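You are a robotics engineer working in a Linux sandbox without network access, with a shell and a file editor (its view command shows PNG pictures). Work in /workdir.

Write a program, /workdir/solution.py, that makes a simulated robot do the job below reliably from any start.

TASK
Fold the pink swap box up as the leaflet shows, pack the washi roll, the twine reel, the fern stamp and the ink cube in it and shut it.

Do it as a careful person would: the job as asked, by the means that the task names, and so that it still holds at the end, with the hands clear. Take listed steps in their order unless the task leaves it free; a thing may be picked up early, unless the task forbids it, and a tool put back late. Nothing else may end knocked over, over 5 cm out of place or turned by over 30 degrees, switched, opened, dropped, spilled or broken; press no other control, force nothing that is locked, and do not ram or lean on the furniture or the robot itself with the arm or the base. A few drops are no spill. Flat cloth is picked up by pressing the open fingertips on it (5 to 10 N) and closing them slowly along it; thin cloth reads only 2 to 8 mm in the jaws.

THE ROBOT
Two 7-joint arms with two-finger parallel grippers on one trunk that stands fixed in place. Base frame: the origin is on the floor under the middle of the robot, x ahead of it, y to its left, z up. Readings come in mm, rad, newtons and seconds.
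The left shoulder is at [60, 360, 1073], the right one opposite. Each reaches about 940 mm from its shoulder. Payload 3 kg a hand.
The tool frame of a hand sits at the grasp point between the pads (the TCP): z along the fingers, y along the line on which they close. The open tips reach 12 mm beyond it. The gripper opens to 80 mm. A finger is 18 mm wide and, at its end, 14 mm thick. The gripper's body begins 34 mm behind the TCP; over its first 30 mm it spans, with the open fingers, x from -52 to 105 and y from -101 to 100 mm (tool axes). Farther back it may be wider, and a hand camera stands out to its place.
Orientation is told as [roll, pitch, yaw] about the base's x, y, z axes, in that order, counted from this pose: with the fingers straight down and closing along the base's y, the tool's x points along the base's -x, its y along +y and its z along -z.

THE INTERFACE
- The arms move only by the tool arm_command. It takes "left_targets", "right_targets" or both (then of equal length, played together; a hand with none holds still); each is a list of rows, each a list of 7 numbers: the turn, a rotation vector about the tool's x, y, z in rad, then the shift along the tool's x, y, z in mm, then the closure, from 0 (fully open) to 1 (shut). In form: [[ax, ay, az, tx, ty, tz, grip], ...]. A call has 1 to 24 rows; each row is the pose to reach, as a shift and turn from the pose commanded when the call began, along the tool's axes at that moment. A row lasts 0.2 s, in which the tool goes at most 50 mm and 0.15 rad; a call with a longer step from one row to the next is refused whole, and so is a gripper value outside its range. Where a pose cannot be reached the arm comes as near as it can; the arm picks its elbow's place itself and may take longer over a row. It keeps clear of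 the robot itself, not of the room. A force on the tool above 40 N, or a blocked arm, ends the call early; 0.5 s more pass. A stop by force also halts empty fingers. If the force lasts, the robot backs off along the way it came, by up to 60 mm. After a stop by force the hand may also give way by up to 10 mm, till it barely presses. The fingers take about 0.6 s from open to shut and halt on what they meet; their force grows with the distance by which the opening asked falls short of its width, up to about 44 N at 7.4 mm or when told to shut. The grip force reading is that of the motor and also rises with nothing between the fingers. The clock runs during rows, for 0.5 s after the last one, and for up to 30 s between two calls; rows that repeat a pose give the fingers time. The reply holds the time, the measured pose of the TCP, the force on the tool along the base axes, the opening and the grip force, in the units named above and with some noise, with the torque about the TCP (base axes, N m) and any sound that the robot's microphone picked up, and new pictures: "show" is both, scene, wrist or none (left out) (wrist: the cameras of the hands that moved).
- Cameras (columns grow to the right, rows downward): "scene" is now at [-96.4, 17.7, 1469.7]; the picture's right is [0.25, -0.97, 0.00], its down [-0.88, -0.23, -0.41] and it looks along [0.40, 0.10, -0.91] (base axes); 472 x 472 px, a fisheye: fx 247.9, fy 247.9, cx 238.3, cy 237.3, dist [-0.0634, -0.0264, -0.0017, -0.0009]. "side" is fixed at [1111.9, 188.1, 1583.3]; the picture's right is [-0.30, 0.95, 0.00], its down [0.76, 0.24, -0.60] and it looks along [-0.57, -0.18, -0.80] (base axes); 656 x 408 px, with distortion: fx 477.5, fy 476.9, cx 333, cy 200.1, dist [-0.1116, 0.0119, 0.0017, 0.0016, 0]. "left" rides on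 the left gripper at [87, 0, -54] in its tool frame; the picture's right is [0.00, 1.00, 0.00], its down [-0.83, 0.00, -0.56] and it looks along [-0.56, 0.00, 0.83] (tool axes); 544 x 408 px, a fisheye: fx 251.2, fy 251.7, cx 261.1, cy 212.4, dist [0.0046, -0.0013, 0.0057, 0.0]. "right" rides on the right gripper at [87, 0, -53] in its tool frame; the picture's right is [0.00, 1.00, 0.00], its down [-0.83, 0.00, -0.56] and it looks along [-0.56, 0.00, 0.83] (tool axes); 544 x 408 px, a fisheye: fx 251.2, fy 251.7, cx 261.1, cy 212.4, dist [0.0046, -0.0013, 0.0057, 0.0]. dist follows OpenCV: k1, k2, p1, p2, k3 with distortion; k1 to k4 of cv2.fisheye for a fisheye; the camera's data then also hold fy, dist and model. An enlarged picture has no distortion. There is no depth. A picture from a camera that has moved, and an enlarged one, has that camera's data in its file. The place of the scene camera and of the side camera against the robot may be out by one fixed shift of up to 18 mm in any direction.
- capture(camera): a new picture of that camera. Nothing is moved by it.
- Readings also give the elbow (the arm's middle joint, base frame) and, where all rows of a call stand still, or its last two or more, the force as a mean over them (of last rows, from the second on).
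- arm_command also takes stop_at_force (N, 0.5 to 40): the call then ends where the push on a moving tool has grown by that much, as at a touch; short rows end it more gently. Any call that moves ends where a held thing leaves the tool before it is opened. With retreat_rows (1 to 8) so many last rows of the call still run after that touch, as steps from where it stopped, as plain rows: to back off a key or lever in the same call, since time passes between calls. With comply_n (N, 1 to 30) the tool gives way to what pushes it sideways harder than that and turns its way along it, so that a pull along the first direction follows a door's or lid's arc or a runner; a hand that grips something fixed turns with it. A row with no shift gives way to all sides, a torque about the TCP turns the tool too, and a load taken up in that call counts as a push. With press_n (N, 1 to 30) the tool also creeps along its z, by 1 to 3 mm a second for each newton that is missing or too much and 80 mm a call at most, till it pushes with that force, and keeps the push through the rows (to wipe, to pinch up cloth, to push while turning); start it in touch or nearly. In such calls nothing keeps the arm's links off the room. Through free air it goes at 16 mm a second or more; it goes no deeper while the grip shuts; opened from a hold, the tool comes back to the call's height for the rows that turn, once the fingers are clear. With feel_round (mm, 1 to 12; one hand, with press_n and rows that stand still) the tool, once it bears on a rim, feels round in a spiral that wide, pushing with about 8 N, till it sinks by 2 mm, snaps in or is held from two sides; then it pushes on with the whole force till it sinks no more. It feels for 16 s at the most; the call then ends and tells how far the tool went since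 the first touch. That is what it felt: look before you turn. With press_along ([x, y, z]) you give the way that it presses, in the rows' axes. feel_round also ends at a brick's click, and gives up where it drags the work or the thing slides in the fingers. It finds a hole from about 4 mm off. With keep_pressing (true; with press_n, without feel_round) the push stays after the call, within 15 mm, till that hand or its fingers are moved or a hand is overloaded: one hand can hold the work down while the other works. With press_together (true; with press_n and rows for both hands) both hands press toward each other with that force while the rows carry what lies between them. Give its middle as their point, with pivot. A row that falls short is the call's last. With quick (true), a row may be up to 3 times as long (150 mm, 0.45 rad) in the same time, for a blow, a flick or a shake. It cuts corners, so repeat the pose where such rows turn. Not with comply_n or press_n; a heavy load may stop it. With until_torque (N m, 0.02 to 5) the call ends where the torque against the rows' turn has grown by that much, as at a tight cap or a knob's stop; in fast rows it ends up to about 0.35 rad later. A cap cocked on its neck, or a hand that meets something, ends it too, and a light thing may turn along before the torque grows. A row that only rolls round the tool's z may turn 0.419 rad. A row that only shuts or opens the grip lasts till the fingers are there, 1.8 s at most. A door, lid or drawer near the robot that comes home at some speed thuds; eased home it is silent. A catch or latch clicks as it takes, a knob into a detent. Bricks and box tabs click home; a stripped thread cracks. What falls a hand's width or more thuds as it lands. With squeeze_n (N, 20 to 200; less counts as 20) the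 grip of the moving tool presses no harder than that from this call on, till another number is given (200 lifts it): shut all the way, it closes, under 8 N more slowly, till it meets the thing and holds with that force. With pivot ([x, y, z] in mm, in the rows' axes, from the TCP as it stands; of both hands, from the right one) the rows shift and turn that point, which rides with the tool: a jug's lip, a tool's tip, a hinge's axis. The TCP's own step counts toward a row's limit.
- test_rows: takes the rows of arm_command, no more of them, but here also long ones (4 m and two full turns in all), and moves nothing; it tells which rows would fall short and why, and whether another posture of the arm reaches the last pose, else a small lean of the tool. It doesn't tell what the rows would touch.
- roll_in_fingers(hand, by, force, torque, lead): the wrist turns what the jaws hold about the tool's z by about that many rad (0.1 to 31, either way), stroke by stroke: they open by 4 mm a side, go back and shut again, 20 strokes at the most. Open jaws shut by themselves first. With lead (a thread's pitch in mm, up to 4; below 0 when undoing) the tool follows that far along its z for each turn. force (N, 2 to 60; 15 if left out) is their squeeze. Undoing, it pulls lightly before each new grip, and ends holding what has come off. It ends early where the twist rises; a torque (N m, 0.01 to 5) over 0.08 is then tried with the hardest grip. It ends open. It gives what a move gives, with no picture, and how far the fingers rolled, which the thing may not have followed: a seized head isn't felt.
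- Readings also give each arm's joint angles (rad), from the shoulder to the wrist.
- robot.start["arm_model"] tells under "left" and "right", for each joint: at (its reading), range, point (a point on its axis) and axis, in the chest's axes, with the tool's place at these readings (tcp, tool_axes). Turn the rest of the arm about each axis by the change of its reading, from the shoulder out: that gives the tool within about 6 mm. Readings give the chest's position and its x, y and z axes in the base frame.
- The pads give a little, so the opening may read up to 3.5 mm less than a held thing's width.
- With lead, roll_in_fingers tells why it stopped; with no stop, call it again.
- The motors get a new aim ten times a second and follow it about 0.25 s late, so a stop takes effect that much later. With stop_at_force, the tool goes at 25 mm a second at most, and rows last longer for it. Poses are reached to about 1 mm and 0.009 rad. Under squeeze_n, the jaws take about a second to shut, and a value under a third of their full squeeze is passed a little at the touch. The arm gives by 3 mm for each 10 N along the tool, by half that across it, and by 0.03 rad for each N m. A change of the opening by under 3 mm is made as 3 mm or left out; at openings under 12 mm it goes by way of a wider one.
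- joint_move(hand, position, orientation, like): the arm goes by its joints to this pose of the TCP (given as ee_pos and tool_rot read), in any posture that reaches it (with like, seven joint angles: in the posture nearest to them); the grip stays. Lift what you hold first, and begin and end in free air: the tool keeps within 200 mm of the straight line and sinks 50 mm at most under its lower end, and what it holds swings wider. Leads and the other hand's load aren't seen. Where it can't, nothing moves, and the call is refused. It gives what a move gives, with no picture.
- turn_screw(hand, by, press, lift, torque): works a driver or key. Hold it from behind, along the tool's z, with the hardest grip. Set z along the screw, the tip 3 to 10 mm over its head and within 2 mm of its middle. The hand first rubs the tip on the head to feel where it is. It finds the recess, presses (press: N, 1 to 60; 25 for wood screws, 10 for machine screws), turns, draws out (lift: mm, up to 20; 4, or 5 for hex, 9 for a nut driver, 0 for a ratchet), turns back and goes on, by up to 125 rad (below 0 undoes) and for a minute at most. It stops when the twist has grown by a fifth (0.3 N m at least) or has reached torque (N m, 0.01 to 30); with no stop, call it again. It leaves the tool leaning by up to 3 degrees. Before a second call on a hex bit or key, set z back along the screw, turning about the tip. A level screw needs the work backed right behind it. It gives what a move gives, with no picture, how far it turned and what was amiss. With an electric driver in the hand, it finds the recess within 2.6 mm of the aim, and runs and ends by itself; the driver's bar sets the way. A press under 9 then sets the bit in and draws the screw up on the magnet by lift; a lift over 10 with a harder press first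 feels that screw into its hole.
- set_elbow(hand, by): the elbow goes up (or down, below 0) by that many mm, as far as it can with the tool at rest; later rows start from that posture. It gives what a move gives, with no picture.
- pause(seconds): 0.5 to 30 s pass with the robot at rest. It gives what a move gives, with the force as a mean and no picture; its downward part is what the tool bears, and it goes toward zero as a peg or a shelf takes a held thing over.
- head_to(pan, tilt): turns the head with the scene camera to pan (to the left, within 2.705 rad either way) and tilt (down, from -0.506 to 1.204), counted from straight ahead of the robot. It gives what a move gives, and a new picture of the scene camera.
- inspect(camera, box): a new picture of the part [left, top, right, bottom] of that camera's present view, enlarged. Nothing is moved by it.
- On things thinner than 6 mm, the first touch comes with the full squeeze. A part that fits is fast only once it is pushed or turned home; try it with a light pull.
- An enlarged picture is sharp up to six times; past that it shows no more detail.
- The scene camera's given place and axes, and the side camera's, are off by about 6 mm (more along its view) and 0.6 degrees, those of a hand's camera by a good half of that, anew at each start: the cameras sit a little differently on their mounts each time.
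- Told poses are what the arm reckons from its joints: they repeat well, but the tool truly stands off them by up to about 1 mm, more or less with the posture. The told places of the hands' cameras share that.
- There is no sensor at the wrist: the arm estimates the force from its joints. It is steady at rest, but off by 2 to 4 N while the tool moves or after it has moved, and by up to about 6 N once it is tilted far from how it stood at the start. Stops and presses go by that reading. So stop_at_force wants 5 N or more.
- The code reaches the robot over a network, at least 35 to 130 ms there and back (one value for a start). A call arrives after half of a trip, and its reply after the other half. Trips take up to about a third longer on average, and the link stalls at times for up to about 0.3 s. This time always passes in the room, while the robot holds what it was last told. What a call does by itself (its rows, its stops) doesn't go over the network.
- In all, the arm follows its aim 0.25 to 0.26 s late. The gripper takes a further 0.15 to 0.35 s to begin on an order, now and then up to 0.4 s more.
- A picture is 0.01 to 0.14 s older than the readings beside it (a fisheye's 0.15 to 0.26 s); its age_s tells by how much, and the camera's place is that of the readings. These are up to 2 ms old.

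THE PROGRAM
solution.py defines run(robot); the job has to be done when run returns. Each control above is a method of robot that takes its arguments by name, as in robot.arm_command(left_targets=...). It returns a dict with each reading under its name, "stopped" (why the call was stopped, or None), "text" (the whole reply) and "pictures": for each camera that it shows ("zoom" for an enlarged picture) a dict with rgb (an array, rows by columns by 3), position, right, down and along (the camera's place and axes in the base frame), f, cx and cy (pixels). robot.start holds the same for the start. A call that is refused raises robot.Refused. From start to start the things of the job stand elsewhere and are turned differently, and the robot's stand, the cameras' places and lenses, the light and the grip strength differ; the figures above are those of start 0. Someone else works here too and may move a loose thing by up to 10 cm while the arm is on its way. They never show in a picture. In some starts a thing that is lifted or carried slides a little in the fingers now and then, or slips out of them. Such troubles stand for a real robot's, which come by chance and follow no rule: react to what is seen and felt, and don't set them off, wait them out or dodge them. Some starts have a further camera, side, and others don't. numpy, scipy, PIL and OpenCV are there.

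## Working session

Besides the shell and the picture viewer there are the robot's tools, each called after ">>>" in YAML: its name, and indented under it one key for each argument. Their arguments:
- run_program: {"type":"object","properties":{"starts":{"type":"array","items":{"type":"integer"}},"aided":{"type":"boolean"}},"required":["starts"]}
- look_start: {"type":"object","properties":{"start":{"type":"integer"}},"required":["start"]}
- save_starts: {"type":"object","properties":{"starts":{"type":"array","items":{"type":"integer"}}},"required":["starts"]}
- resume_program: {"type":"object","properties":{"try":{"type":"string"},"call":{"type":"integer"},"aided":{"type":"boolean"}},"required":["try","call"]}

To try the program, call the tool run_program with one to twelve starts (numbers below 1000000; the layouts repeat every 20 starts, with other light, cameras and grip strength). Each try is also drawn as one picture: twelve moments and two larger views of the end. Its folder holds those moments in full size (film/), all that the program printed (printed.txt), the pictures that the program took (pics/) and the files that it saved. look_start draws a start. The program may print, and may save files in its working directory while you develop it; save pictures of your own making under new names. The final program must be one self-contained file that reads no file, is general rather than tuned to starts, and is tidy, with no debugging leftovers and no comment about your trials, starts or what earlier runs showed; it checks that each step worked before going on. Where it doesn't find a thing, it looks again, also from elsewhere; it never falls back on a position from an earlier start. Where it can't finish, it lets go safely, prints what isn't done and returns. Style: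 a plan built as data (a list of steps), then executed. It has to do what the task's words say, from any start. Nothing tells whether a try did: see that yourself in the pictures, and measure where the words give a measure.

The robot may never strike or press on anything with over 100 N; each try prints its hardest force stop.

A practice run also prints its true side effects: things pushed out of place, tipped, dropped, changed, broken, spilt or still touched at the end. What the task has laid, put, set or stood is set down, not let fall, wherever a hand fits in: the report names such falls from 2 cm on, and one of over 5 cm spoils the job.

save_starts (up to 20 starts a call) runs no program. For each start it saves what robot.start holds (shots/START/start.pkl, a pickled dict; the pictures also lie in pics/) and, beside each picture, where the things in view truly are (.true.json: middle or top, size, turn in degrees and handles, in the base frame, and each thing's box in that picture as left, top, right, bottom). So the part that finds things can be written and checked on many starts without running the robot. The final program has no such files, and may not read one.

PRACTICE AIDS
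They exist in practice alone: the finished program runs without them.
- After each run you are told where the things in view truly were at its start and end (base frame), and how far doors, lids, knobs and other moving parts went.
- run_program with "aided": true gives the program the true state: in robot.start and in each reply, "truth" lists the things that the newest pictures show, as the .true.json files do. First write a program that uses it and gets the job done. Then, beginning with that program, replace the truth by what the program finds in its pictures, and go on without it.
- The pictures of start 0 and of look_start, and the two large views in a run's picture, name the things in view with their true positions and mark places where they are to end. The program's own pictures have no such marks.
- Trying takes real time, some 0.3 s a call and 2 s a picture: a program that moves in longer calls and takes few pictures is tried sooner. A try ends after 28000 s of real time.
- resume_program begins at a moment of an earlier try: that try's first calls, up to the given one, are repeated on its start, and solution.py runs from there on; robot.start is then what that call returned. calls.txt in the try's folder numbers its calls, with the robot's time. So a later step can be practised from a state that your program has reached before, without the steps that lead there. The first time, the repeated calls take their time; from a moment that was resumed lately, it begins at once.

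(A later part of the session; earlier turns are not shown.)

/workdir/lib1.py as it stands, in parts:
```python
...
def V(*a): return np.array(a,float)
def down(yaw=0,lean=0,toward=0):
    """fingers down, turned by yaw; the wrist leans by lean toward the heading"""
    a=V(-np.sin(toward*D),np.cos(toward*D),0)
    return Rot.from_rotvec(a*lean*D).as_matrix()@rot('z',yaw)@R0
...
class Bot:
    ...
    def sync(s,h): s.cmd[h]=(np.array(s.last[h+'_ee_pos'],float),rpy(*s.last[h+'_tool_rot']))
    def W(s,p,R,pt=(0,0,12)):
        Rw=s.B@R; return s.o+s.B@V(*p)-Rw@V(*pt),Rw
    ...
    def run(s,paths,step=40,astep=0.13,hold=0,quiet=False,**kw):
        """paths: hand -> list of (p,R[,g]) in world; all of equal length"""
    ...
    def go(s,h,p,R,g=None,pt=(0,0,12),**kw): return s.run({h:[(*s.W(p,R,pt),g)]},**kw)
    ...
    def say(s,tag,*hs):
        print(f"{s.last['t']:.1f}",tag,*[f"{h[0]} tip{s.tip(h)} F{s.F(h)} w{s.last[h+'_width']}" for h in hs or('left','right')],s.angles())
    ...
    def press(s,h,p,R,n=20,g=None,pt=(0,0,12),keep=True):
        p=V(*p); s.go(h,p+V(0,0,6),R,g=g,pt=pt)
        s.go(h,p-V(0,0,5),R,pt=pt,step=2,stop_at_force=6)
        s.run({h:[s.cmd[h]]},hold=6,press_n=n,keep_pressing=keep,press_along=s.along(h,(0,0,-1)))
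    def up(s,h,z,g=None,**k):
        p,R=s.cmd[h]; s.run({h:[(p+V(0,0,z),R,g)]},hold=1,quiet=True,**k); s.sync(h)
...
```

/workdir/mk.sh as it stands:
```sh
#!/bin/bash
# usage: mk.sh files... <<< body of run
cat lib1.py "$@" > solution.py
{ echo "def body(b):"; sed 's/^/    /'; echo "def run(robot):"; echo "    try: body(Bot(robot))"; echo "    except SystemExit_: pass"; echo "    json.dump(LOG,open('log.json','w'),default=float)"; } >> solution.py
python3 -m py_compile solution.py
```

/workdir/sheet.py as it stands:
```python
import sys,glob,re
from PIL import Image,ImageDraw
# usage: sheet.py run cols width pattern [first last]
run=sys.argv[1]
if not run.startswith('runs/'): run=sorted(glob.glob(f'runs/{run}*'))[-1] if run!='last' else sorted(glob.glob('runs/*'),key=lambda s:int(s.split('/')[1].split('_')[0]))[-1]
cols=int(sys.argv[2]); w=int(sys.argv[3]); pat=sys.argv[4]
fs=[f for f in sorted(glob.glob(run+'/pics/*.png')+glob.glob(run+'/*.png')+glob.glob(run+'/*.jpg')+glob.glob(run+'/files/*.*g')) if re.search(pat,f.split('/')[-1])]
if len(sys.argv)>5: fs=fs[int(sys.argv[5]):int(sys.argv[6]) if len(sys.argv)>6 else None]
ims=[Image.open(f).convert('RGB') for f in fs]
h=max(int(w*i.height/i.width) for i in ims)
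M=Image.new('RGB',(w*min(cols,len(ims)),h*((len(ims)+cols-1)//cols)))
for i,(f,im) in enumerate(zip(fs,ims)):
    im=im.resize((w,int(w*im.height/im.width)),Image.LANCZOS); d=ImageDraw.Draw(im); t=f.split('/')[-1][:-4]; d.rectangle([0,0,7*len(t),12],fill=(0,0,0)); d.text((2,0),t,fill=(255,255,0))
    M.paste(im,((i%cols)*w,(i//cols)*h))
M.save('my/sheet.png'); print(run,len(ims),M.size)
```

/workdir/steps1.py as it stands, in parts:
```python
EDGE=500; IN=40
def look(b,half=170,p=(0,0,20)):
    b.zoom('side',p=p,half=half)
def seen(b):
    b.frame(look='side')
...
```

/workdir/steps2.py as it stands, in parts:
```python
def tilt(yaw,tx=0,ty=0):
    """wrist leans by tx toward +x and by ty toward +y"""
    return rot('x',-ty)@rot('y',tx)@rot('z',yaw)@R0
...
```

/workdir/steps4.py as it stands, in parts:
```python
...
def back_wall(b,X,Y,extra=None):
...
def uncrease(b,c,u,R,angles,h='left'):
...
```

View /workdir/my/leaf.png

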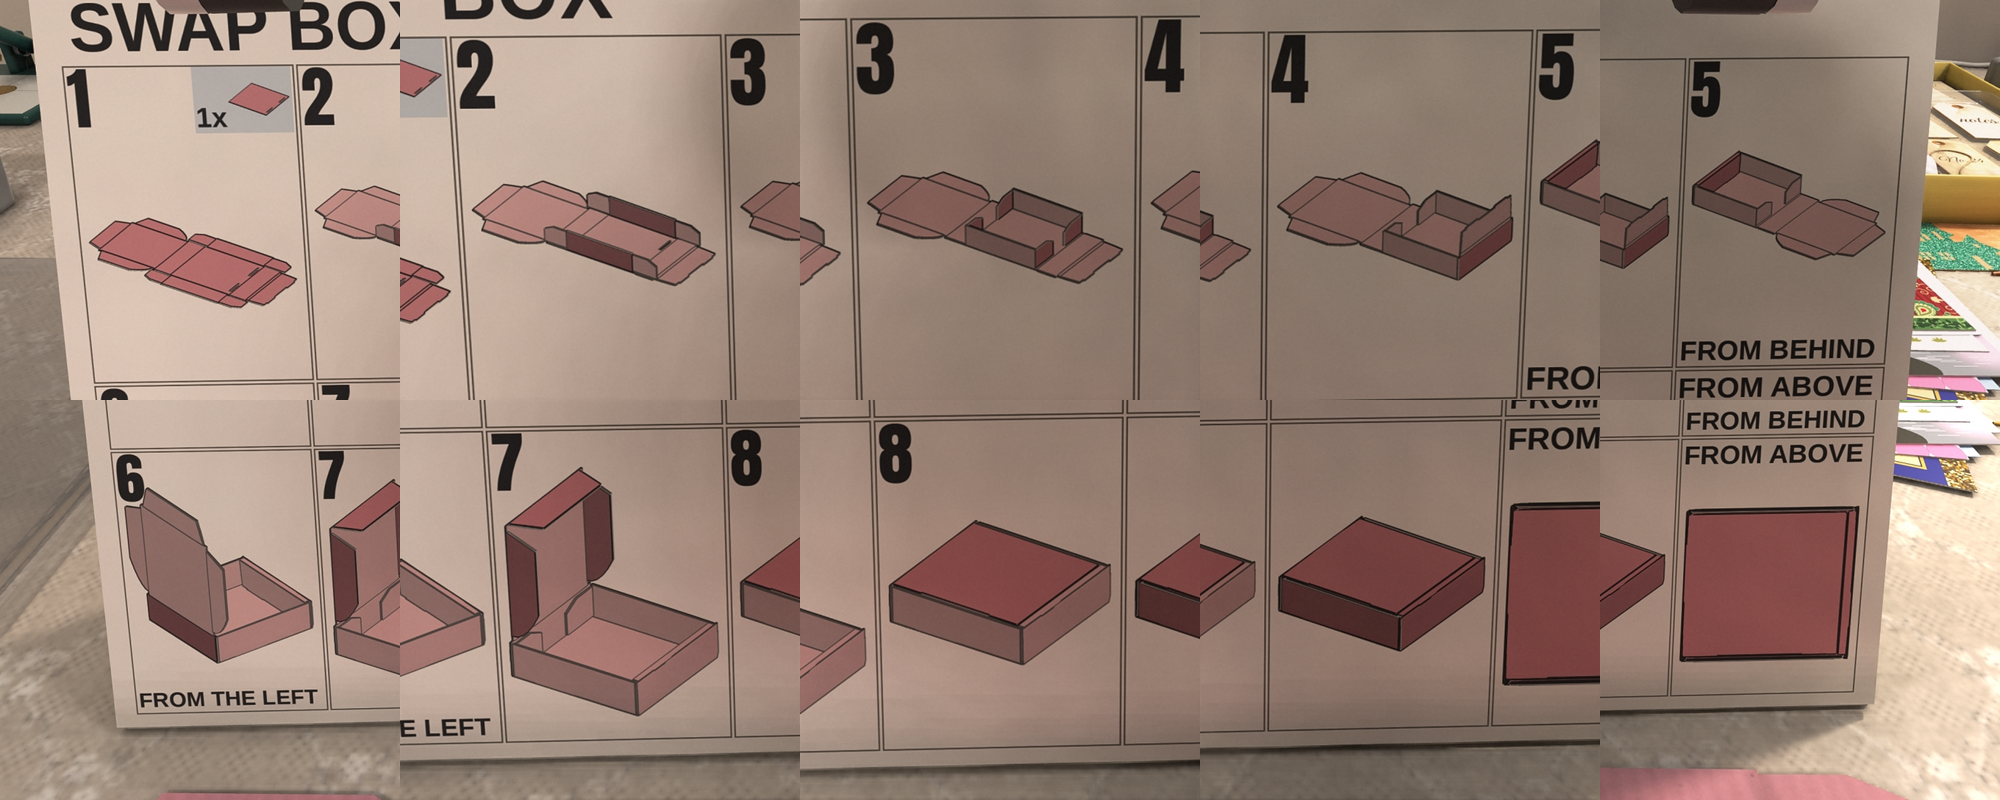

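```bash
cd /workdir && ls runs/ | tail -8 && cat runs/036_start0/printed.txt | cut -c1-250 | tail -32; echo; cat runs/037_start0/printed.txt | cut -c1-250 | tail -25; echo; cat runs/038_start0/printed.txt | cut -c1-250 | tail -25; tail -30 runs/038_start0/calls.txt | cut -c1-150
```

```text
031_start0
032_start0
033_start0
034_start0
035_start0
036_start0
037_start0
038_start0
522.6 start l tip[  0.8 -37.1  45.1] F[0.3 0.4 0.6] w0.0 Llidwing=98.7 Lside=89.3 lid=91.3 lidflap=96.0 Rlidwing=96.0 Rside=89.2 walltop=79.4 | box [590.0, 37.0, 761.0] -1.0 tilt 0
523.9 press l tip[  0.7 -36.9  43.6] F[ 0.3 -1.7  1.6] w0.0 Llidwing=98.7 Lside=89.4 lid=92.1 lidflap=96.0 Rlidwing=96.0 Rside=89.4 walltop=79.4 | box [590.0, 38.0, 761.0] -1.0 tilt 0
525.1 press l tip[  0.7 -36.8  43.5] F[-1.  -0.6  5.6] w0.0 Llidwing=98.7 Lside=89.4 lid=92.1 lidflap=96.0 Rlidwing=96.0 Rside=89.4 walltop=79.4 | box [590.0, 38.0, 761.0] -1.0 tilt 0
526.4 press l tip[  0.7 -36.9  43.3] F[-3.1  0.8 11.7] w0.0 Llidwing=98.7 Lside=89.4 lid=92.0 lidflap=96.2 Rlidwing=96.0 Rside=89.4 walltop=79.4 | box [590.0, 38.0, 761.0] -1.0 tilt 0
527.6 press l tip[  0.8 -37.   43.2] F[-4.7  1.8 16. ] w0.0 Llidwing=98.7 Lside=89.4 lid=92.0 lidflap=96.4 Rlidwing=96.0 Rside=89.4 walltop=79.4 | box [590.0, 38.0, 761.0] -1.0 tilt 0
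528.9 press l tip[  0.9 -37.   43.1] F[-7.2  3.3 22.5] w0.0 Llidwing=98.7 Lside=89.4 lid=92.0 lidflap=96.7 Rlidwing=96.0 Rside=89.4 walltop=79.4 | box [590.0, 37.0, 761.0] -1.0 tilt 0
530.0 up 5 l tip[  0.9 -37.   43.3] F[-3.5  1.3 12.6] w0.0 Llidwing=98.7 Lside=89.4 lid=92.1 lidflap=96.8 Rlidwing=96.0 Rside=89.4 walltop=79.4 | box [590.0, 37.0, 761.0] -1.0 tilt 0
531.0 up 10 l tip[  0.8 -37.   47.2] F[ 0.5  0.2 -1.7] w0.0 Llidwing=98.7 Lside=89.4 lid=90.6 lidflap=96.0 Rlidwing=96.0 Rside=89.4 walltop=79.4 | box [590.0, 37.0, 761.0] -1.0 tilt 0
532.0 up 20 l tip[  0.2 -36.9  67.8] F[-0.3 -0.4 -0.7] w0.0 Llidwing=98.7 Lside=89.4 lid=83.6 lidflap=96.0 Rlidwing=96.0 Rside=89.4 walltop=79.4 | box [589.0, 34.0, 761.0] -1.0 tilt 0
533.1 up 40 l tip[  1.3 -37.3 107.9] F[ 0.5  0.4 -0.4] w0.0 Llidwing=98.6 Lside=89.4 lid=69.2 lidflap=96.0 Rlidwing=96.0 Rside=89.4 walltop=79.4 | box [589.0, 30.0, 761.0] -1.0 tilt 0

487.0 flat l tip[  0.4 268.6   7.6] F[ 0.8  3.8 -0.2] w0.0 r tip[  0.8 -78.2  24. ] F[-1.4 -3.7 -1.5] w9.4 Llidwing=98.7 lid=4.1 lidflap=82.5 Rlidwing=96.0 | box [591.0, 57.0, 762.0] -1.0 tilt 0
489.2 raise 20 l tip[  0.5 254.4  56.3] F[ 0.   2.4 -1.8] w0.0 r tip[  0.4 -76.9  24. ] F[-0.1 -2.2 -2.4] w9.4 Llidwing=98.7 lid=12.5 lidflap=82.5 Rlidwing=96.0 | box [591.0, 59.0, 762.0] -1.0 tilt 0
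491.9 raise 50 l tip[ -0.2 197.9 127.5] F[ 0.2  1.1 -1.3] w0.0 r tip[  0.4 -76.9  24. ] F[-0.1 -2.  -2.7] w9.4 Llidwing=98.7 lid=13.9 lidflap=82.5 Rlidwing=96.0 | box [591.0, 59.0, 763.0] -1.0 tilt 1
494.7 raise 80 l tip[ -0.1 116.9 166.7] F[ 0.5  1.3 -1.8] w0.0 r tip[  0.4 -76.9  24. ] F[-0.4 -2.3 -2.7] w9.4 Llidwing=98.7 lid=11.9 lidflap=82.5 Rlidwing=96.0 | box [591.0, 59.0, 763.0] -1.0 tilt 1
496.5 raise 91 l tip[  0.3  84.2 170.1] F[ 0.   1.8 -1.9] w0.0 r tip[  0.4 -76.9  24. ] F[-0.3 -2.1 -2.7] w9.4 Llidwing=98.7 lid=11.2 lidflap=82.5 Rlidwing=96.0 | box [591.0, 59.0, 763.0] -1.0 tilt 1
506.1 off l tip[ -0.1 309.8 110.9] F[ 0.5  0.5 -1.7] w0.0 r tip[  0.4 -76.8  24.1] F[ 0.  -1.7 -0.8] w9.4 lidflap=82.5 | box [591.0, 59.0, 762.0] -1.0 tilt 0
508.8 end l tip[ -0.1 310.1 110.6] F[ 0.2 -1.1 -2.5] w0.0 r tip[  0.4 -76.4  73.4] F[-2.1  0.   0.2] w32.4 Llidwing=98.7 lidflap=82.5 | box [591.0, 59.0, 761.0] -1.0 tilt 0
517.5 hold l tip[ -5.5 311.  110.9] F[ 0.3  1.4 -1.4] w0.0 r tip[  0.4 -70.   50.3] F[-3.1 -2.7 13.4] w54.7 lidflap=82.5 | box [591.0, 59.0, 761.0] -1.0 tilt 0
523.8 shut (90, 0) l tip[ -1.3  86.4 169.2] F[ 1.   0.3 -1.6] w0.0 r tip[  0.5 -70.   50.3] F[-3.4 -2.5 15.1] w54.4 Llidwing=98.7 lid=7.0 lidflap=82.5 Rlidwing=96.0 | box [591.0, 59.0, 762.0] -1.0 tilt 0
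525.9 shut (90, 30) l tip[ -1.3  21.8 153.5] F[ 0.4  2.1 -1.4] w0.0 r tip[  0.7 -70.2  50.3] F[-3.3 -3.  15.3] w54.4 Llidwing=98.7 lid=28.9 lidflap=82.5 Rlidwing=96.0 | box [591.0, 59.0, 763.0] -1.0 tilt 1
   OFF left 10.7
527.9 shut (90, 55) l tip[  1.1 -12.9 124.8] F[-3.1 19.3 15.7] w0.0 r tip[  2.5 -77.8  47. ] F[ -5.7 -20.8  15.3] w54.4 Llidwing=98.7 lid=50.4 lidflap=68.1 Rlidwing=96.0 | box [594.0, 57.0, 761.0] -1.0 tilt 0
   OFF right 11.3
530.1 let go l tip[ -1.  -20.6 118.1] F[ 0.9  0.2 -1.9] w0.0 r tip[  -2.3 -179.7   92.8] F[-0.9  0.2 -0.6] w54.4 Llidwing=98.7 lid=53.0 lidflap=77.9 Rlidwing=96.0 | box [591.0, 54.0, 761.0] -2.0 tilt 0
532.9 shut 70 l tip[ -1.5 -43.   91.9] F[ 1.2  0.4 -0.8] w0.0 Llidwing=98.7 lid=66.4 lidflap=78.0 Rlidwing=96.0 | box [590.0, 43.0, 761.0] -2.0 tilt 0
534.9 shut 78 l tip[ -1.3 -52.5  75.6] F[ 0.9  0.3 -0.2] w0.0 Llidwing=98.7 lid=74.8 lidflap=78.0 Rlidwing=96.0 | box [590.0, 38.0, 761.0] -2.0 tilt 0
536.7 shut 84 l tip[ -1.4 -58.3  63.7] F[1.  0.  1.1] w0.0 Llidwing=98.7 lid=81.3 lidflap=62.6 Rlidwing=96.0 | box [590.0, 35.0, 761.0] -2.0 tilt 0
   OFF left 4.1
538.5 shut 90 l tip[ -1.3 -59.3  52.3] F[-1.1 -0.   6.3] w0.0 Llidwing=98.7 lid=87.4 lidflap=15.9 Rlidwing=96.0 | box [590.0, 35.0, 761.0] -2.0 tilt 0
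   OFF left 7.7
539.7 shut 92 l tip[ -1.2 -59.1  51.4] F[-4.3  1.3 14.2] w0.0 Llidwing=98.7 lid=87.9 lidflap=4.4 Rlidwing=96.0 | box [590.0, 35.0, 761.0] -2.0 tilt 0
541.1 press l tip[ -1.2 -59.1  51.3] F[-1.   0.5  9.8] w0.0 Llidwing=98.7 lid=88.0 lidflap=1.4 Rlidwing=96.0 | box [590.0, 35.0, 761.0] -2.0 tilt 0
542.0 up 8 l tip[ -2.3 -59.1  53.7] F[ 0.7 -0.2 -0.3] w0.0 backwall=90.6 Llidwing=98.7 lid=86.7 lidflap=24.2 Rlidwing=96.0 | box [589.0, 35.0, 761.0] -2.0 tilt 0
543.1 up 20 l tip[ -2.5 -59.1  73.8] F[ 2.4  0.5 -1.5] w0.0 backwall=86.5 Llidwing=98.7 lid=79.7 lidflap=30.8 Rlidwing=96.0 | box [589.0, 29.0, 761.0] -2.0 tilt 0
544.3 up 60 l tip[ -2.4 -59.8 134.7] F[ 1.7 -0.7 -0.2] w0.0 backwall=79.1 Llidwing=98.7 lid=62.7 lidflap=30.9 Rlidwing=96.0 | box [587.0, 20.0, 761.0] -1.0 tilt 0

463.6 shifted r tip[  0.6 -76.7  23.9] F[-3.   1.4 -1.4] w9.4 Llidwing=98.7 lidflap=96.1 | box [591.0, 59.0, 762.0] -1.0 tilt 0
469.7 out 87 l tip[  1.  257.8  28.1] F[ 0.6 -1.3 -0.5] w0.0 Llidwing=98.7 lidflap=91.3 Rlidwing=96.0 | box [591.0, 59.0, 762.0] -1.0 tilt 0
471.0 rest l tip[  1.  246.8  28.1] F[ 0.7 -0.1 -0.6] w0.0 Llidwing=98.7 lidflap=91.3 Rlidwing=96.0 | box [591.0, 59.0, 762.0] -1.0 tilt 0
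475.0 tipped r tip[  1.  -78.6  24.1] F[-1.5  1.1  0.1] w9.4 lidflap=91.3 Rlidwing=96.0 | box [591.0, 58.0, 768.0] -1.0 tilt 5
478.1 under l tip[  0.3 270.1   7.6] F[ 1.8  7.1 -1.5] w0.0 r tip[  1.  -81.8  24. ] F[-5.  -4.6  3.3] w9.4 Llidwing=98.7 lid=-1.1 lidflap=91.3 Rlidwing=96.0 | box [591.0, 55.0, 767.0] -1.0 tilt 4
479.4 flat l tip[  0.3 270.    7.7] F[ 1.3  6.7 -0.7] w0.0 r tip[  1.2 -79.4  24.1] F[-2.4 -4.3  1.2] w9.4 Llidwing=98.7 lid=3.6 lidflap=91.3 Rlidwing=96.0 | box [591.0, 56.0, 762.0] -1.0 tilt 0
481.6 raise 20 l tip[  0.  255.1  55.5] F[ 1.7  4.1 -1.9] w0.0 r tip[  1.1 -78.1  23.7] F[-1.6 -2.1  0.5] w9.4 Llidwing=98.7 lid=13.2 lidflap=91.3 Rlidwing=96.0 | box [591.0, 57.0, 762.0] -1.0 tilt 0
484.4 raise 50 l tip[  0.1 197.3 126.5] F[ 0.3  1.6 -2.4] w0.0 r tip[  0.7 -76.5  23.9] F[-1.3  0.6  0. ] w9.4 Llidwing=98.7 lid=26.4 lidflap=91.3 Rlidwing=96.0 | box [590.0, 59.0, 763.0] -1.0 tilt 1
487.2 raise 80 l tip[ -0.1 116.9 166.3] F[ 0.1  1.7 -1.9] w0.0 r tip[  0.7 -76.7  23.8] F[-1.3  0.4 -0.1] w9.4 Llidwing=98.7 lid=26.2 lidflap=91.3 Rlidwing=96.0 | box [591.0, 59.0, 763.0] -1.0 tilt 1
488.9 raise 91 l tip[ -0.1  83.7 169.4] F[ 0.7  1.9 -1.6] w0.0 r tip[  0.7 -76.7  23.8] F[-1.4  0.5 -0.1] w9.4 Llidwing=98.7 lid=26.1 lidflap=91.3 Rlidwing=96.0 | box [591.0, 59.0, 763.0] -1.0 tilt 1
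498.5 off l tip[  0.5 308.5 110.8] F[ 1.4 -1.  -0.9] w0.0 r tip[  0.8 -76.5  24. ] F[0.1 1.6 0.6] w9.4 lid=10.3 lidflap=91.3 | box [591.0, 59.0, 762.0] -1.0 tilt 0
501.3 end l tip[  0.3 309.6 110.7] F[-0.2 -0.4 -1.6] w0.0 r tip[  0.2 -76.7  73.8] F[-0.7 -0.3 -1.1] w32.4 lid=10.3 lidflap=91.3 | box [591.0, 59.0, 761.0] -1.0 tilt 0
510.8 hold l tip[ -5.1 310.8 111. ] F[ 0.8 -0.6 -2.1] w0.0 r tip[  0.6 -69.5  50.5] F[-4.3 -3.8 14.9] w54.4 lid=10.3 lidflap=91.3 | box [591.0, 59.0, 761.0] -1.0 tilt 0
517.3 shut (90, 0) l tip[  0.3  86.  170.6] F[ 0.6  1.9 -1.8] w0.0 r tip[  0.6 -69.6  50.5] F[-3.8 -3.9 14.6] w54.4 Llidwing=98.7 lid=20.5 lidflap=91.3 Rlidwing=96.0 | box [591.0, 59.0, 762.0] -1.0 tilt 0
519.5 shut (90, 30) l tip[  0.1  21.1 154.3] F[ 0.7  1.5 -2. ] w0.0 r tip[  0.8 -69.7  50.5] F[-3.5 -3.9 14.5] w54.4 Llidwing=98.7 lid=29.5 lidflap=91.3 Rlidwing=96.0 | box [591.0, 59.0, 762.0] -1.0 tilt 0
522.0 shut (90, 44) l tip[  0.7  -3.8 136.9] F[ 0.6  0.9 -0.2] w0.0 r tip[  1.  -69.6  50.5] F[-2.5 -3.4 14.5] w54.4 Llidwing=98.7 lid=43.2 lidflap=91.3 Rlidwing=96.0 | box [591.0, 59.0, 761.0] -1.0 tilt 0
525.1 let go l tip[  0.6  -4.  136.2] F[-0.   1.2  0. ] w0.0 r tip[  -0.8 -187.5   88.7] F[-1.  -2.2 -2. ] w54.4 backwall=90.6 Llidwing=98.7 lid=42.6 lidflap=91.3 Rlidwing=96.0 | box [591.0, 57.0, 761.0] -1.0 tilt 0
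529.1 shut 70 l tip[  0.9 -43.7  91.7] F[ 1.1  0.2 -0.1] w0.0 Llidwing=98.7 lid=66.6 lidflap=91.3 Rlidwing=96.0 | box [590.0, 43.0, 761.0] -1.0 tilt 0
531.1 shut 78 l tip[  1.3 -53.1  76.1] F[ 0.4  0.4 -0.4] w0.0 Llidwing=98.7 lid=74.6 lidflap=91.3 Rlidwing=96.0 | box [591.0, 38.0, 761.0] -1.0 tilt 0
   OFF left 12.6
532.9 shut 84 l tip[  2.8 -56.1  74. ] F[-5.3  6.9 21.6] w0.0 Llidwing=98.7 lid=75.3 lidflap=91.2 Rlidwing=96.0 | box [592.0, 35.0, 761.0] -1.0 tilt 0
534.2 ABORT stopped in row 4 (left hand): the force on the tool passed its limit at 47 N (the readings are from  l tip[  5.1 -58.1  73.7] F[-0.4  0.8  5.5] w10.1 r tip[  -0.6 -187.8   89. ] F[-2.1 -2.8 -0.8] w54.4 Llidwing=98.7 lid=75.9 lidflap=90.4 
276 481.6 s arm_command
277 484.4 s arm_command
278 487.2 s arm_command
279 488.9 s arm_command
280 489.0 s inspect
281 494.6 s pause
282 498.5 s arm_command
283 500.1 s arm_command
284 501.3 s arm_command
285 501.3 s inspect
286 504.5 s arm_command
287 504.6 s capture
288 506.3 s arm_command
289 507.1 s arm_command
290 508.9 s arm_command
291 510.8 s arm_command
292 511.8 s arm_command
293 512.6 s arm_command
294 517.3 s arm_command
295 519.5 s arm_command
296 522.0 s arm_command
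297 522.0 s inspect
298 523.0 s arm_command
299 525.1 s arm_command
300 529.1 s arm_command
301 531.1 s arm_command
302 531.1 s inspect
303 532.9 s arm_command
304 534.2 s arm_command
305 534.3 s inspect
```

```bash
cd /workdir && cat >> steps4.py <<'E'
def lid_pt(Bd,Ld,s,off=1.4):
    B=Bd*D; t=(Bd+Ld)*D; return V(79+43.5*np.cos(B)+s*np.cos(t)+off*np.sin(t),1.4+43.5*np.sin(B)+s*np.sin(t)-off*np.cos(t))
def front_finger(Bd,Ld,s,ty):
    """open left hand, its front finger on the lid"""
    P=lid_pt(Bd,Ld,s); k=np.clip((180-Bd-Ld-ty)/8,-1,1)
    return (0,*P),tilt(0,0,ty),(0,-46.65-6.65*k,12)
def cup(Ld,zb=33):
    Pb=V(80.9,zb); s=np.linspace(30,100,701); P=np.array([lid_pt(90,Ld,x) for x in s]); i=np.argmin(abs(np.linalg.norm(P-Pb,axis=1)-80))
    d=Pb-P[i]; return (0,*Pb),tilt(0,0,np.arctan2(-d[1],d[0])/D),(0,40,12)
def tuck_pt(Ld,Td,s):
    c=lid_pt(90,Ld,145.5,0); t=(90+Ld+Td)*D; return c+s*V(np.cos(t),np.sin(t))+1.4*V(np.sin(t),-np.cos(t))
def shut2(b):
    h='right'; H=tilt(90,0,-30); pt=(8,0,12); l='left'
    b.go(h,(0,-110,90),H,g=0.3); seen(b); b.go(h,(0,-77,60),H,pt=pt); b.sync(h)
    b.press(h,(0,-77,46),H,15,pt=pt); b.say('hold')
    b.run({l:[(*b.W(*front_finger(30,0,160,40)),0)]}); b.sync(l); b.run({l:[b.W(*front_finger(30,0,130,40))]})
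    for A in (((40,0,130,40),(50,0,130,40),(60,0,130,40),(70,0,130,40),(80,0,130,40),(90,0,130,40)),((90,10,130,40),(90,20,125,42),(90,30,110,45)),((90,38,90,48),(90,44,72,50))):
        b.run({l:[b.W(*front_finger(*a)) for a in A]},step=12,hold=2); b.say(f'shut {A[-1]}')
    b.run({l:[b.W(*cup(44))]},step=5,hold=1); b.say('cup')
    look(b,220,(0,0,60)); b.up(h,6); G=tilt(90,0,-50); gp=(-9,0,12)
    b.go(h,(0,-115,70),H); b.go(h,(0,-100,66),G,g=1,pt=gp); b.say('let go')
    b.run({l:[b.W(*cup(a)) for a in (50,56,62,68)]},step=5,hold=1); b.say('68')
    b.go(h,(0,*tuck_pt(68,98,18)),G,pt=gp,step=4,hold=2); b.say('tuck in'); look(b,150,(0,0,40))
    for A in ((72,76),(79,82)):
        b.run({l:[b.W(*cup(a)) for a in A],h:[b.W((0,*tuck_pt(a,98,np.interp(a,(68,82),(18,6)))),G,gp) for a in A]},step=5,hold=2); b.say(f'in {A[-1]}')
    look(b,150,(0,0,40)); b.go(h,(0,-100,75),G,pt=gp); b.say('guide off')
    for a in (85,88,90,92,94):
        b.run({l:[b.W(*cup(a))]},step=5,hold=2); b.say(f'down {a}','left')
    look(b,150,(0,0,40))
E
./mk.sh steps1.py steps2.py steps3.py steps4.py <<'E'
b.mute=('inner','front','ear','top','side'); seen(b); back_wall(b,EDGE+90,60,lambda:uncrease(b,(0,268),(0,1),down(-90),(40,))); shut2(b)
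E
cat t1.py; cat fake.py
```

```text
from fake import *
import sys
for edge,Y in eval(__import__("os").environ.get("T","((355,182),(420,170),(500,253),(558,171))")):
    print('EDGE',edge,Y)
    g=dict(globals()); [exec(compile(open(f).read(),f,'exec'),g) for f in sorted(__import__('glob').glob('steps[0-9].py'))]; g['EDGE']=edge
    b=fakebot(edge,Y); b.go('left',(0,20,60),down(0))
    [g[f](b) for f in sys.argv[1:]]
from arm import *
import traceback
class Fake:
    """kinematic stand-in: reports clearances between the arms and to joint limits"""
    def __init__(s,box=(550,170),q=None,verbose=False):
        s.q=q or {h:V(*AM[h]['at']) for h in AM}; s.cmd={h:fk(h,s.q[h])[2:] for h in AM}; s.w={h:80. for h in AM}; s.t=0; s.box=box; s.verbose=verbose
        s.start=s.reply()
    def reply(s,stopped=None):
        r=dict(stopped=stopped,text='t:',t=s.t,pictures={},truth=[dict(name='pink swap box',centre=[*s.box,761],yaw=0,tilt=0)])
        for h in AM:
            p,R=s.cmd[h]; r[h+'_ee_pos']=p; r[h+'_tool_rot']=Rot.from_matrix(R@R0.T).as_euler('xyz'); r[h+'_width']=s.w[h]; r[h+'_contact_force']=[0,0,0]; r[h+'_joint angles']=s.q[h]; r[h+'_grasp_force']=0
        return r
    def arm_command(s,left_targets=None,right_targets=None,**kw):
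        T={h:t for h,t in(('left',left_targets),('right',right_targets)) if t}; c0=dict(s.cmd); worst=(999,); err=0; lim=(9,); stopped=None; low=(999,)
        for i in range(len(next(iter(T.values())))):
            moved=False
            for h in T:
                r=T[h][i]; p,R=c0[h]; new=(p+R@V(*r[3:6]),R@Rot.from_rotvec(r[:3]).as_matrix()); s.w[h]=80*(1-r[6])
                if i and np.allclose(new[0],s.cmd[h][0]) and np.allclose(new[1],s.cmd[h][1]): continue
                moved=True; s.cmd[h]=new
                s.q[h],e=iks(h,*s.cmd[h],s.q[h]); err=max(err,e); rg=V(*AM[h]['range']); m=np.minimum(s.q[h]-rg[:,0],rg[:,1]-s.q[h]); lim=min(lim,(round(float(m.min()),2),h,int(m.argmin())+1))
                for x in spheres(h,s.q[h],s.w[h]):
                    if x[4]!='finger' and x[0]+x[3]>s.box[0]-40: low=min(low,(round(x[2]-x[3]-760),h,x[4]))
                if 'stop_at_force' in kw and (s.cmd[h][0]+12*s.cmd[h][1][:,2])[2]<763.5: stopped='as much as'
            if moved: worst=min(worst,gap(s.q['left'],s.q['right'],s.w['left'],s.w['right']))
            s.t+=.2
            if stopped: break
        s.t+=.5
        bad=worst[0]<50 or err>2 or lim[0]<0.04 or low[0]<20
        if bad or s.verbose:
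            fr=[f for f in traceback.extract_stack() if 'steps' in f.filename or f.filename=='<stdin>'][-1]
            print(f"   {fr.name}:{fr.lineno}",'/'.join(T),'gap',worst,'err',round(err),'lim',lim,'low',low,*(['\n      ',np.round(s.q['left'],2),np.round(s.q['right'],2)] if s.verbose else []))
        return s.reply(stopped)
    def pause(s,seconds): s.t+=seconds; return s.reply()
    def capture(s,camera): return s.reply()
def fakebot(edge,Y=170,**k):
    b=Bot(Fake((edge+40,Y),**k)); b.zoom=lambda *a,**k:None; b.say=lambda *a,**k:None; b.frame(); return b
```

```bash
cd /workdir && T='((550,60),(608,56),(550,138),(408,67))' python3 t1.py shut2
```

```text
EDGE 550 60
   shut2:58 right gap (10, 'body', 'lbox') err 0 lim (0.46, 'right', 4) low (88, 'right', 'cam')
   shut2:58 right gap (-25, 'body', 'lbox') err 0 lim (0.99, 'right', 4) low (62, 'right', 'cam')
   shut2:59 right gap (-19, 'body', 'lbox') err 0 lim (1.04, 'right', 4) low (54, 'right', 'cam')
   shut2:59 right gap (-22, 'body', 'lbox') err 0 lim (1.04, 'right', 4) low (43, 'right', 'cam')
   shut2:59 right gap (-22, 'body', 'lbox') err 0 lim (1.05, 'right', 4) low (43, 'right', 'cam')
   shut2:60 left gap (16, 'body', 'lbox') err 0 lim (0.78, 'left', 4) low (45, 'left', 'body')
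   shut2:65 right gap (134, 'finger', 'finger') err 0 lim (0.97, 'right', 4) low (15, 'right', 'cam')
   shut2:67 right gap (67, 'finger', 'finger') err 0 lim (1.0, 'right', 4) low (16, 'right', 'cam')
   shut2:69 left/right gap (57, 'body', 'lbox') err 0 lim (0.91, 'left', 4) low (18, 'right', 'cam')
   shut2:69 left/right gap (49, 'body', 'lbox') err 0 lim (0.91, 'left', 4) low (8, 'right', 'cam')
EDGE 608 56
   shut2:58 right gap (10, 'body', 'lbox') err 0 lim (0.47, 'right', 4) low (88, 'right', 'cam')
   shut2:58 right gap (-25, 'body', 'lbox') err 0 lim (1.07, 'right', 2) low (62, 'right', 'cam')
   shut2:59 right gap (-19, 'body', 'lbox') err 0 lim (1.05, 'right', 2) low (54, 'right', 'cam')
   shut2:59 right gap (-22, 'body', 'lbox') err 0 lim (1.03, 'right', 2) low (43, 'right', 'cam')
   shut2:59 right gap (-22, 'body', 'lbox') err 0 lim (1.03, 'right', 2) low (43, 'right', 'cam')
   shut2:60 left gap (16, 'body', 'lbox') err 0 lim (0.99, 'left', 4) low (45, 'left', 'body')
   shut2:65 right gap (134, 'finger', 'finger') err 0 lim (1.05, 'right', 2) low (15, 'right', 'cam')
   shut2:67 right gap (67, 'finger', 'finger') err 0 lim (1.05, 'right', 2) low (16, 'right', 'cam')
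   shut2:69 left/right gap (57, 'body', 'lbox') err 0 lim (1.03, 'right', 2) low (18, 'right', 'cam')
   shut2:69 left/right gap (49, 'body', 'lbox') err 0 lim (1.01, 'right', 2) low (8, 'right', 'cam')
EDGE 550 138
   shut2:58 right gap (10, 'body', 'lbox') err 0 lim (0.46, 'right', 4) low (88, 'right', 'cam')
   shut2:58 right gap (-25, 'body', 'lbox') err 0 lim (1.04, 'right', 6) low (62, 'right', 'cam')
   shut2:59 right gap (-19, 'body', 'lbox') err 0 lim (1.03, 'right', 6) low (54, 'right', 'cam')
   shut2:59 right gap (-22, 'body', 'lbox') err 0 lim (1.03, 'right', 6) low (43, 'right', 'cam')
   shut2:59 right gap (-22, 'body', 'lbox') err 0 lim (1.03, 'right', 6) low (43, 'right', 'cam')
   shut2:60 left gap (16, 'body', 'lbox') err 0 lim (0.76, 'left', 4) low (45, 'left', 'body')
   shut2:65 right gap (134, 'finger', 'finger') err 0 lim (1.08, 'right', 6) low (15, 'right', 'cam')
   shut2:67 right gap (67, 'finger', 'finger') err 0 lim (1.09, 'right', 2) low (16, 'right', 'cam')
   shut2:69 left/right gap (57, 'body', 'lbox') err 0 lim (0.83, 'left', 4) low (18, 'right', 'cam')
   shut2:69 left/right gap (49, 'body', 'lbox') err 0 lim (0.83, 'left', 4) low (8, 'right', 'cam')
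EDGE 408 67
   shut2:58 right gap (10, 'body', 'lbox') err 0 lim (0.33, 'right', 4) low (88, 'right', 'cam')
   shut2:58 right gap (-25, 'body', 'lbox') err 0 lim (0.63, 'right', 4) low (62, 'right', 'cam')
   shut2:59 right gap (-19, 'body', 'lbox') err 0 lim (0.69, 'right', 4) low (54, 'right', 'cam')
   shut2:59 right gap (-22, 'body', 'lbox') err 0 lim (0.69, 'right', 4) low (43, 'right', 'cam')
   shut2:59 right gap (-22, 'body', 'lbox') err 0 lim (0.7, 'right', 4) low (43, 'right', 'cam')
   shut2:60 left gap (16, 'body', 'lbox') err 0 lim (0.35, 'left', 4) low (45, 'left', 'body')
   shut2:65 right gap (134, 'finger', 'finger') err 0 lim (0.61, 'right', 4) low (15, 'right', 'cam')
   shut2:67 right gap (67, 'finger', 'finger') err 0 lim (0.62, 'right', 4) low (16, 'right', 'cam')
   shut2:69 left/right gap (57, 'body', 'lbox') err 0 lim (0.5, 'left', 4) low (18, 'right', 'cam')
   shut2:69 left/right gap (49, 'body', 'lbox') err 0 lim (0.49, 'left', 4) low (8, 'right', 'cam')
```

```bash
cd /workdir && sed -i 's/G=tilt(90,0,-50)/G=tilt(90,0,-38)/; s/((72,76),(79,82))/((72,76),(78,80))/; s/np.interp(a,(68,82),(18,6))/np.interp(a,(68,80),(18,8))/' steps4.py && T='((550,60),)' python3 t1.py shut2 | tail -5; ./mk.sh steps1.py steps2.py steps3.py steps4.py <<'E'
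b.mute=('inner','front','ear','top','side'); seen(b); back_wall(b,EDGE+90,60,lambda:uncrease(b,(0,268),(0,1),down(-90),(40,))); shut2(b)
E
```

```text
   shut2:59 right gap (-22, 'body', 'lbox') err 0 lim (1.04, 'right', 4) low (43, 'right', 'cam')
   shut2:59 right gap (-22, 'body', 'lbox') err 0 lim (1.05, 'right', 4) low (43, 'right', 'cam')
   shut2:60 left gap (16, 'body', 'lbox') err 0 lim (0.78, 'left', 4) low (45, 'left', 'body')
   shut2:69 left/right gap (42, 'body', 'lbox') err 0 lim (0.91, 'left', 4) low (45, 'right', 'cam')
   shut2:69 left/right gap (37, 'body', 'lbox') err 0 lim (0.91, 'left', 4) low (38, 'right', 'cam')
```

>>> resume_program:
  try: "runs/034_start0"
  call: 255
  aided: true

```text
start 0: the program ran to its end; ended at 545 s after 59 calls; force stops 0; side effects: swap box lid is still touched; picture: runs/039_start0/film.png
truly, at the start (base frame, mm): pink swap box middle [646.0, 144.0, 761.0], turned -1.0 degrees; washi roll middle [679.0, -223.0, 774.0], turned -100.0 degrees; pink swap box inside top [646.0, 146.0, 763.0], turned -1.0 degrees; twine reel middle [665.0, -301.0, 779.0], turned -100.0 degrees; fern stamp middle [601.0, -209.0, 775.0], turned -96.0 degrees; ink cube middle [587.0, -287.0, 774.0], turned -105.0 degrees; pink swap box back wall middle [647.0, 245.0, 761.0], turned to -0.0 degrees (shut 90.0, open 0.0); box leaflet middle [855.0, 217.0, 883.0], turned -89.0 degrees; pink swap box right side middle [742.0, 143.0, 761.0], turned to 0.0 degrees (shut 90.0, open 0.0); pink swap box left side middle [551.0, 145.0, 761.0], turned to 0.0 degrees (shut 90.0, open 0.0); pink swap box right back ear middle [743.0, 243.0, 761.0], turned to 0.0 degrees (shut 90.0, open 0.0); pink swap box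 left back ear middle [552.0, 245.0, 761.0], turned to 0.0 degrees (shut 90.0, open 0.0); pink swap box front wall middle [645.0, 43.0, 761.0], turned to -0.0 degrees (shut 90.0, open 0.0); pink swap box lid middle [648.0, 340.0, 761.0], turned to 0.0 degrees (shut 90.0, open 0.0); pink swap box wall top middle [645.0, 19.0, 761.0], turned to 0.0 degrees (shut 90.0, open 0.0); pink swap box right lid wing middle [734.0, 342.0, 761.0], turned to 0.0 degrees (shut 90.0, open 0.0)
truly, at the end (base frame, mm): pink swap box middle [589.0, 40.0, 761.0], turned -1.0 degrees; washi roll middle [679.0, -223.0, 774.0], turned -100.0 degrees; pink swap box inside top [589.0, 41.0, 763.0], turned -1.0 degrees; twine reel middle [665.0, -301.0, 779.0], turned -100.0 degrees; fern stamp middle [601.0, -209.0, 775.0], turned -96.0 degrees; ink cube middle [587.0, -287.0, 774.0], turned -105.0 degrees; pink swap box back wall middle [590.0, 118.0, 783.0], turned to 90.6 degrees (shut 90.0, open 0.0); pink swap box wall top middle [587.0, -36.0, 805.0], turned to 79.9 degrees (shut 90.0, open 0.0); pink swap box front wall middle [587.0, -40.0, 783.0], turned to 89.4 degrees (shut 90.0, open 0.0); pink swap box lid middle [589.0, 44.0, 801.0], turned to 92.0 degrees (shut 90.0, open 0.0); pink swap box inner wall middle [587.0, -33.0, 784.0], turned to 99.0 degrees (shut 90.0, open 0.0); pink swap box right back ear middle [640.0, 114.0, 783.0], turned to 90.1 degrees (shut 90.0, open 0.0); pink swap box left back ear middle [540.0, 115.0, 783.0], turned to 91.6 degrees (shut 90.0, open 0.0); pink swap box lid flap middle [587.0, -29.0, 781.0], turned to 88.6 degrees (shut 90.0, open 0.0); pink swap box left lid wing middle [522.0, 43.0, 785.0], turned to 98.7 degrees (shut 90.0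, open 0.0); pink swap box right lid wing middle [656.0, 41.0, 785.0], turned to 96.0 degrees (shut 90.0, open 0.0)
truly, parts that move: pink swap box back wall turns from 90 (shut) to 0 (open) degrees: -0 at the start, -0 to 90.6 on the way, 90.6 at the end; pink swap box right side turns from 90 (shut) to 0 (open) degrees: 0 at the start, 0 to 88.7 on the way, 88.7 at the end; pink swap box left side turns from 90 (shut) to 0 (open) degrees: 0 at the start, 0 to 88.7 on the way, 88.7 at the end; pink swap box right back ear turns from 90 (shut) to 0 (open) degrees: 0 at the start, 0 to 90.2 on the way, 90.1 at the end; pink swap box left back ear turns from 90 (shut) to 0 (open) degrees: 0 at the start, 0 to 92 on the way, 91.6 at the end; pink swap box front wall turns from 90 (shut) to 0 (open) degrees: -0 at the start, -0 to 90.6 on the way, 89.4 at the end; pink swap box lid turns from 90 (shut) to 0 (open) degrees: 0 at the start, -0.3 to 92 on the way, 92 at the end; pink swap box wall top turns from 90 (shut) to 0 (open) degrees: 0 at the start, 0 to 80.7 on the way, 79.9 at the end
 62.9 102.2] F[ 0.5  1.9 -0.8] w79.9 r tip[  0.8 -69.6  50.3] F[-5.4 -1.8 15.5] w54.7 backwall=90.6 Llidwing=98.7 lid=30.0 lidflap=77.2 Rlidwing=96.0 | box [590.0, 59.0, 762.0] 0.0 tilt 0
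525.3 shut (90, 44, 72, 50) l tip[-1.  58.2 64.5] F[1.1 1.4 0.1] w79.9 r tip[  0.9 -69.6  50.3] F[-4.9 -2.6 15.3] w54.7 backwall=90.6 Llidwing=98.7 lid=43.7 Rlidwing=96.0 | box [590.0, 59.0, 761.0] 0.0 tilt 0
526.2 cup l tip[-1.  56.3 63.7] F[-0.3  2.9 -1.4] w79.9 r tip[  0.9 -69.7  50.3] F[-4.7 -2.4 15.1] w54.7 backwall=90.6 Llidwing=98.7 lid=44.1 lidflap=77.2 | box [590.0, 59.0, 762.0] 0.0 tilt 0
530.0 let go l tip[-0.8 56.3 64. ] F[0.6 0.9 0.3] w79.9 r tip[  -0.8 -106.9   58.7] F[ 0.7 -1.5 -0.3] w0.0 backwall=90.6 Llidwing=98.7 lid=41.7 Rlidwing=96.0 | box [590.0, 56.0, 761.0] 0.0 tilt 0
531.6 68 l tip[-0.5 46.7 53.5] F[0.6 0.  0.7] w79.9 r tip[  -0.8 -106.9   58.8] F[ 0.6 -0.9 -0.9] w0.0 backwall=90.6 lid=63.0 lidflap=77.2 Rlidwing=96.0 | box [589.0, 46.0, 761.0] -1.0 tilt 0
534.7 tuck in l tip[ 0.1 47.6 57.6] F[-2.1  4.8 10.7] w79.9 r tip[ -0.6 -69.5  73.4] F[ 0.6 -6.2 -5.7] w0.0 backwall=90.6 lid=57.3 lidflap=106.6 Rlidwing=96.0 | box [589.0, 44.0, 761.0] -1.0 tilt 0
536.6 in 76 l tip[-0.8 44.  49.3] F[1.1 1.5 1.8] w79.9 r tip[ -1.  -71.9  62.3] F[-0.4 -3.1  0.5] w0.0 backwall=89.3 Llidwing=98.7 lid=72.5 lidflap=137.2 | box [588.0, 43.0, 761.0] -1.0 tilt 0
538.0 in 80 l tip[-0.2 43.7 47.4] F[-0.   2.7  2.8] w79.9 r tip[ -0.3 -72.8  54.8] F[-0.2 -3.8  0.5] w0.0 backwall=89.6 Llidwing=98.7 lid=76.4 lidflap=140.7 | box [589.0, 43.0, 761.0] -1.0 tilt 0
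538.9 guide off l tip[-0.6 43.1 45.9] F[0.9 0.3 0.5] w79.9 r tip[  -0.4 -106.9   67.3] F[ 0.4 -1.1  1.1] w0.0 backwall=90.3 Llidwing=98.7 lid=77.5 lidflap=95.6 | box [589.0, 43.0, 761.0] -1.0 tilt 0
540.1 down 85 l tip[-0.6 42.4 42.4] F[ 0.3 -0.6  0.2] w79.9 backwall=90.4 Llidwing=98.7 lid=83.5 lidflap=94.6 | box [588.0, 41.0, 761.0] -1.0 tilt 0
541.3 down 88 l tip[-0.5 41.2 40.4] F[ 1.7  0.1 -0.2] w79.9 backwall=90.5 lid=87.2 lidflap=92.6 Rlidwing=96.0 | box [588.0, 40.0, 761.0] -1.0 tilt 0
542.5 down 90 l tip[-0.6 41.6 39.3] F[0.8 0.5 1. ] w79.9 backwall=90.6 lid=89.7 lidflap=90.6 Rlidwing=96.0 | box [588.0, 40.0, 761.0] -1.0 tilt 0
543.6 down 92 l tip[-0.7 41.7 38.2] F[0.7 0.3 2.9] w79.9 backwall=90.6 lid=92.0 lidflap=88.7 Rlidwing=96.0 | box [588.0, 40.0, 761.0] -1.0 tilt 0
544.8 down 94 l tip[-0.4 41.1 39.2] F[0.9 1.4 6.5] w79.9 backwall=90.6 Llidwing=98.7 lid=92.0 lidflap=88.6 | box [589.0, 40.0, 761.0] -1.0 tilt 0
```

```bash
cd /workdir && grep -n ">>" runs/039_start0/printed.txt; head -12 runs/039_start0/printed.txt | cut -c1-200; tail -12 runs/039_start0/calls.txt; python3 sheet.py last 3 640 'zoom' -6
```

```text
465.1 shifted r tip[  0.2 -77.1  23.3] F[-2.7  0.5 -0.2] w9.4 lidflap=96.1 | box [589.0, 58.0, 762.0] 0.0 tilt 0
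471.0 out 40 l tip[ -0.6 276.3  18. ] F[ 0.1 -1.1 -0.6] w0.0 Llidwing=98.8 lidflap=41.0 Rlidwing=96.0 | box [589.0, 59.0, 762.0] 0.0 tilt 0
473.0 rest l tip[ -0.4 247.5  26.9] F[ 0.7 -0.4 -1.3] w0.0 Llidwing=98.8 lidflap=70.2 Rlidwing=96.0 | box [589.0, 58.0, 762.0] 0.0 tilt 0
477.0 tipped r tip[  1.3 -79.9  23.1] F[-2.5  1.3  1.5] w9.4 lidflap=70.2 Rlidwing=96.0 | box [590.0, 57.0, 768.0] 0.0 tilt 5
480.2 under l tip[  1.1 269.    7.2] F[ 0.4  2.5 -1.5] w0.0 r tip[  1.  -80.5  23.3] F[-3.  -0.3  1.4] w9.4 Llidwing=98.8 lidflap=76.8 Rlidwing=96.0 | box [590.0, 56.0, 768.0] 0.0 tilt 4
481.6 flat l tip[  0.9 269.    7.2] F[ 0.1  2.6 -1.3] w0.0 r tip[  0.5 -77.4  23.6] F[-2.6 -2.3  1.5] w9.4 Llidwing=98.7 lid=4.0 lidflap=76.9 Rlidwing=96.0 | box [590.0, 58.0, 762.0] 0.0 tilt 0
483.8 raise 20 l tip[  0.2 254.9  55.5] F[ 1.1  0.8 -0.9] w0.0 r tip[  0.7 -77.   23.4] F[-3.  -0.9  0.3] w9.4 Llidwing=98.7 lid=11.7 lidflap=77.2 Rlidwing=96.0 | box [590.0, 59.0, 762.0] 0.0 tilt 0
486.5 raise 50 l tip[ -0.1 198.7 126.2] F[ 0.4  1.8 -2.5] w0.0 r tip[  0.7 -77.1  23.5] F[-2.7 -0.8 -0.5] w9.4 Llidwing=98.7 lid=13.7 lidflap=77.2 Rlidwing=96.0 | box [590.0, 59.0, 763.0] 0.0 tilt 1
489.3 raise 80 l tip[  0.7 118.  165.7] F[ 0.3  1.1 -2.1] w0.0 r tip[  0.7 -77.2  23.3] F[-2.5 -0.3 -0.2] w9.4 Llidwing=98.7 lid=11.9 lidflap=77.2 Rlidwing=96.0 | box [590.0, 59.0, 763.0] 0.0 tilt 1
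491.1 raise 91 l tip[  0.5  84.7 168.7] F[ 1.2  1.6 -1.8] w0.0 r tip[  0.7 -77.2  23.2] F[-2.6 -0.1 -0.4] w9.4 Llidwing=98.7 lid=11.2 lidflap=77.2 Rlidwing=96.0 | box [590.0, 59.0, 763.0] 0.0 tilt 1
500.7 off l tip[  0.1 310.8 109.6] F[-0.6 -0.5 -0.3] w0.0 r tip[  0.6 -77.1  23.4] F[-2.5  1.2 -0.5] w9.4 lidflap=77.2 | box [590.0, 59.0, 762.0] 0.0 tilt 0
503.4 end l tip[  0.1 310.8 109.6] F[ 0.  -0.6 -1. ] w0.0 r tip[  0.1 -77.2  73.1] F[-0.7 -0.7  0.5] w32.4 lidflap=77.2 | box [590.0, 59.0, 761.0] 0.0 tilt 0
303 534.7 s arm_command
304 534.8 s inspect
305 536.6 s arm_command
306 538.0 s arm_command
307 538.0 s inspect
308 538.9 s arm_command
309 540.1 s arm_command
310 541.3 s arm_command
311 542.5 s arm_command
312 543.6 s arm_command
313 544.8 s arm_command
314 544.9 s inspect
runs/039_start0 6 (1920, 802)
```

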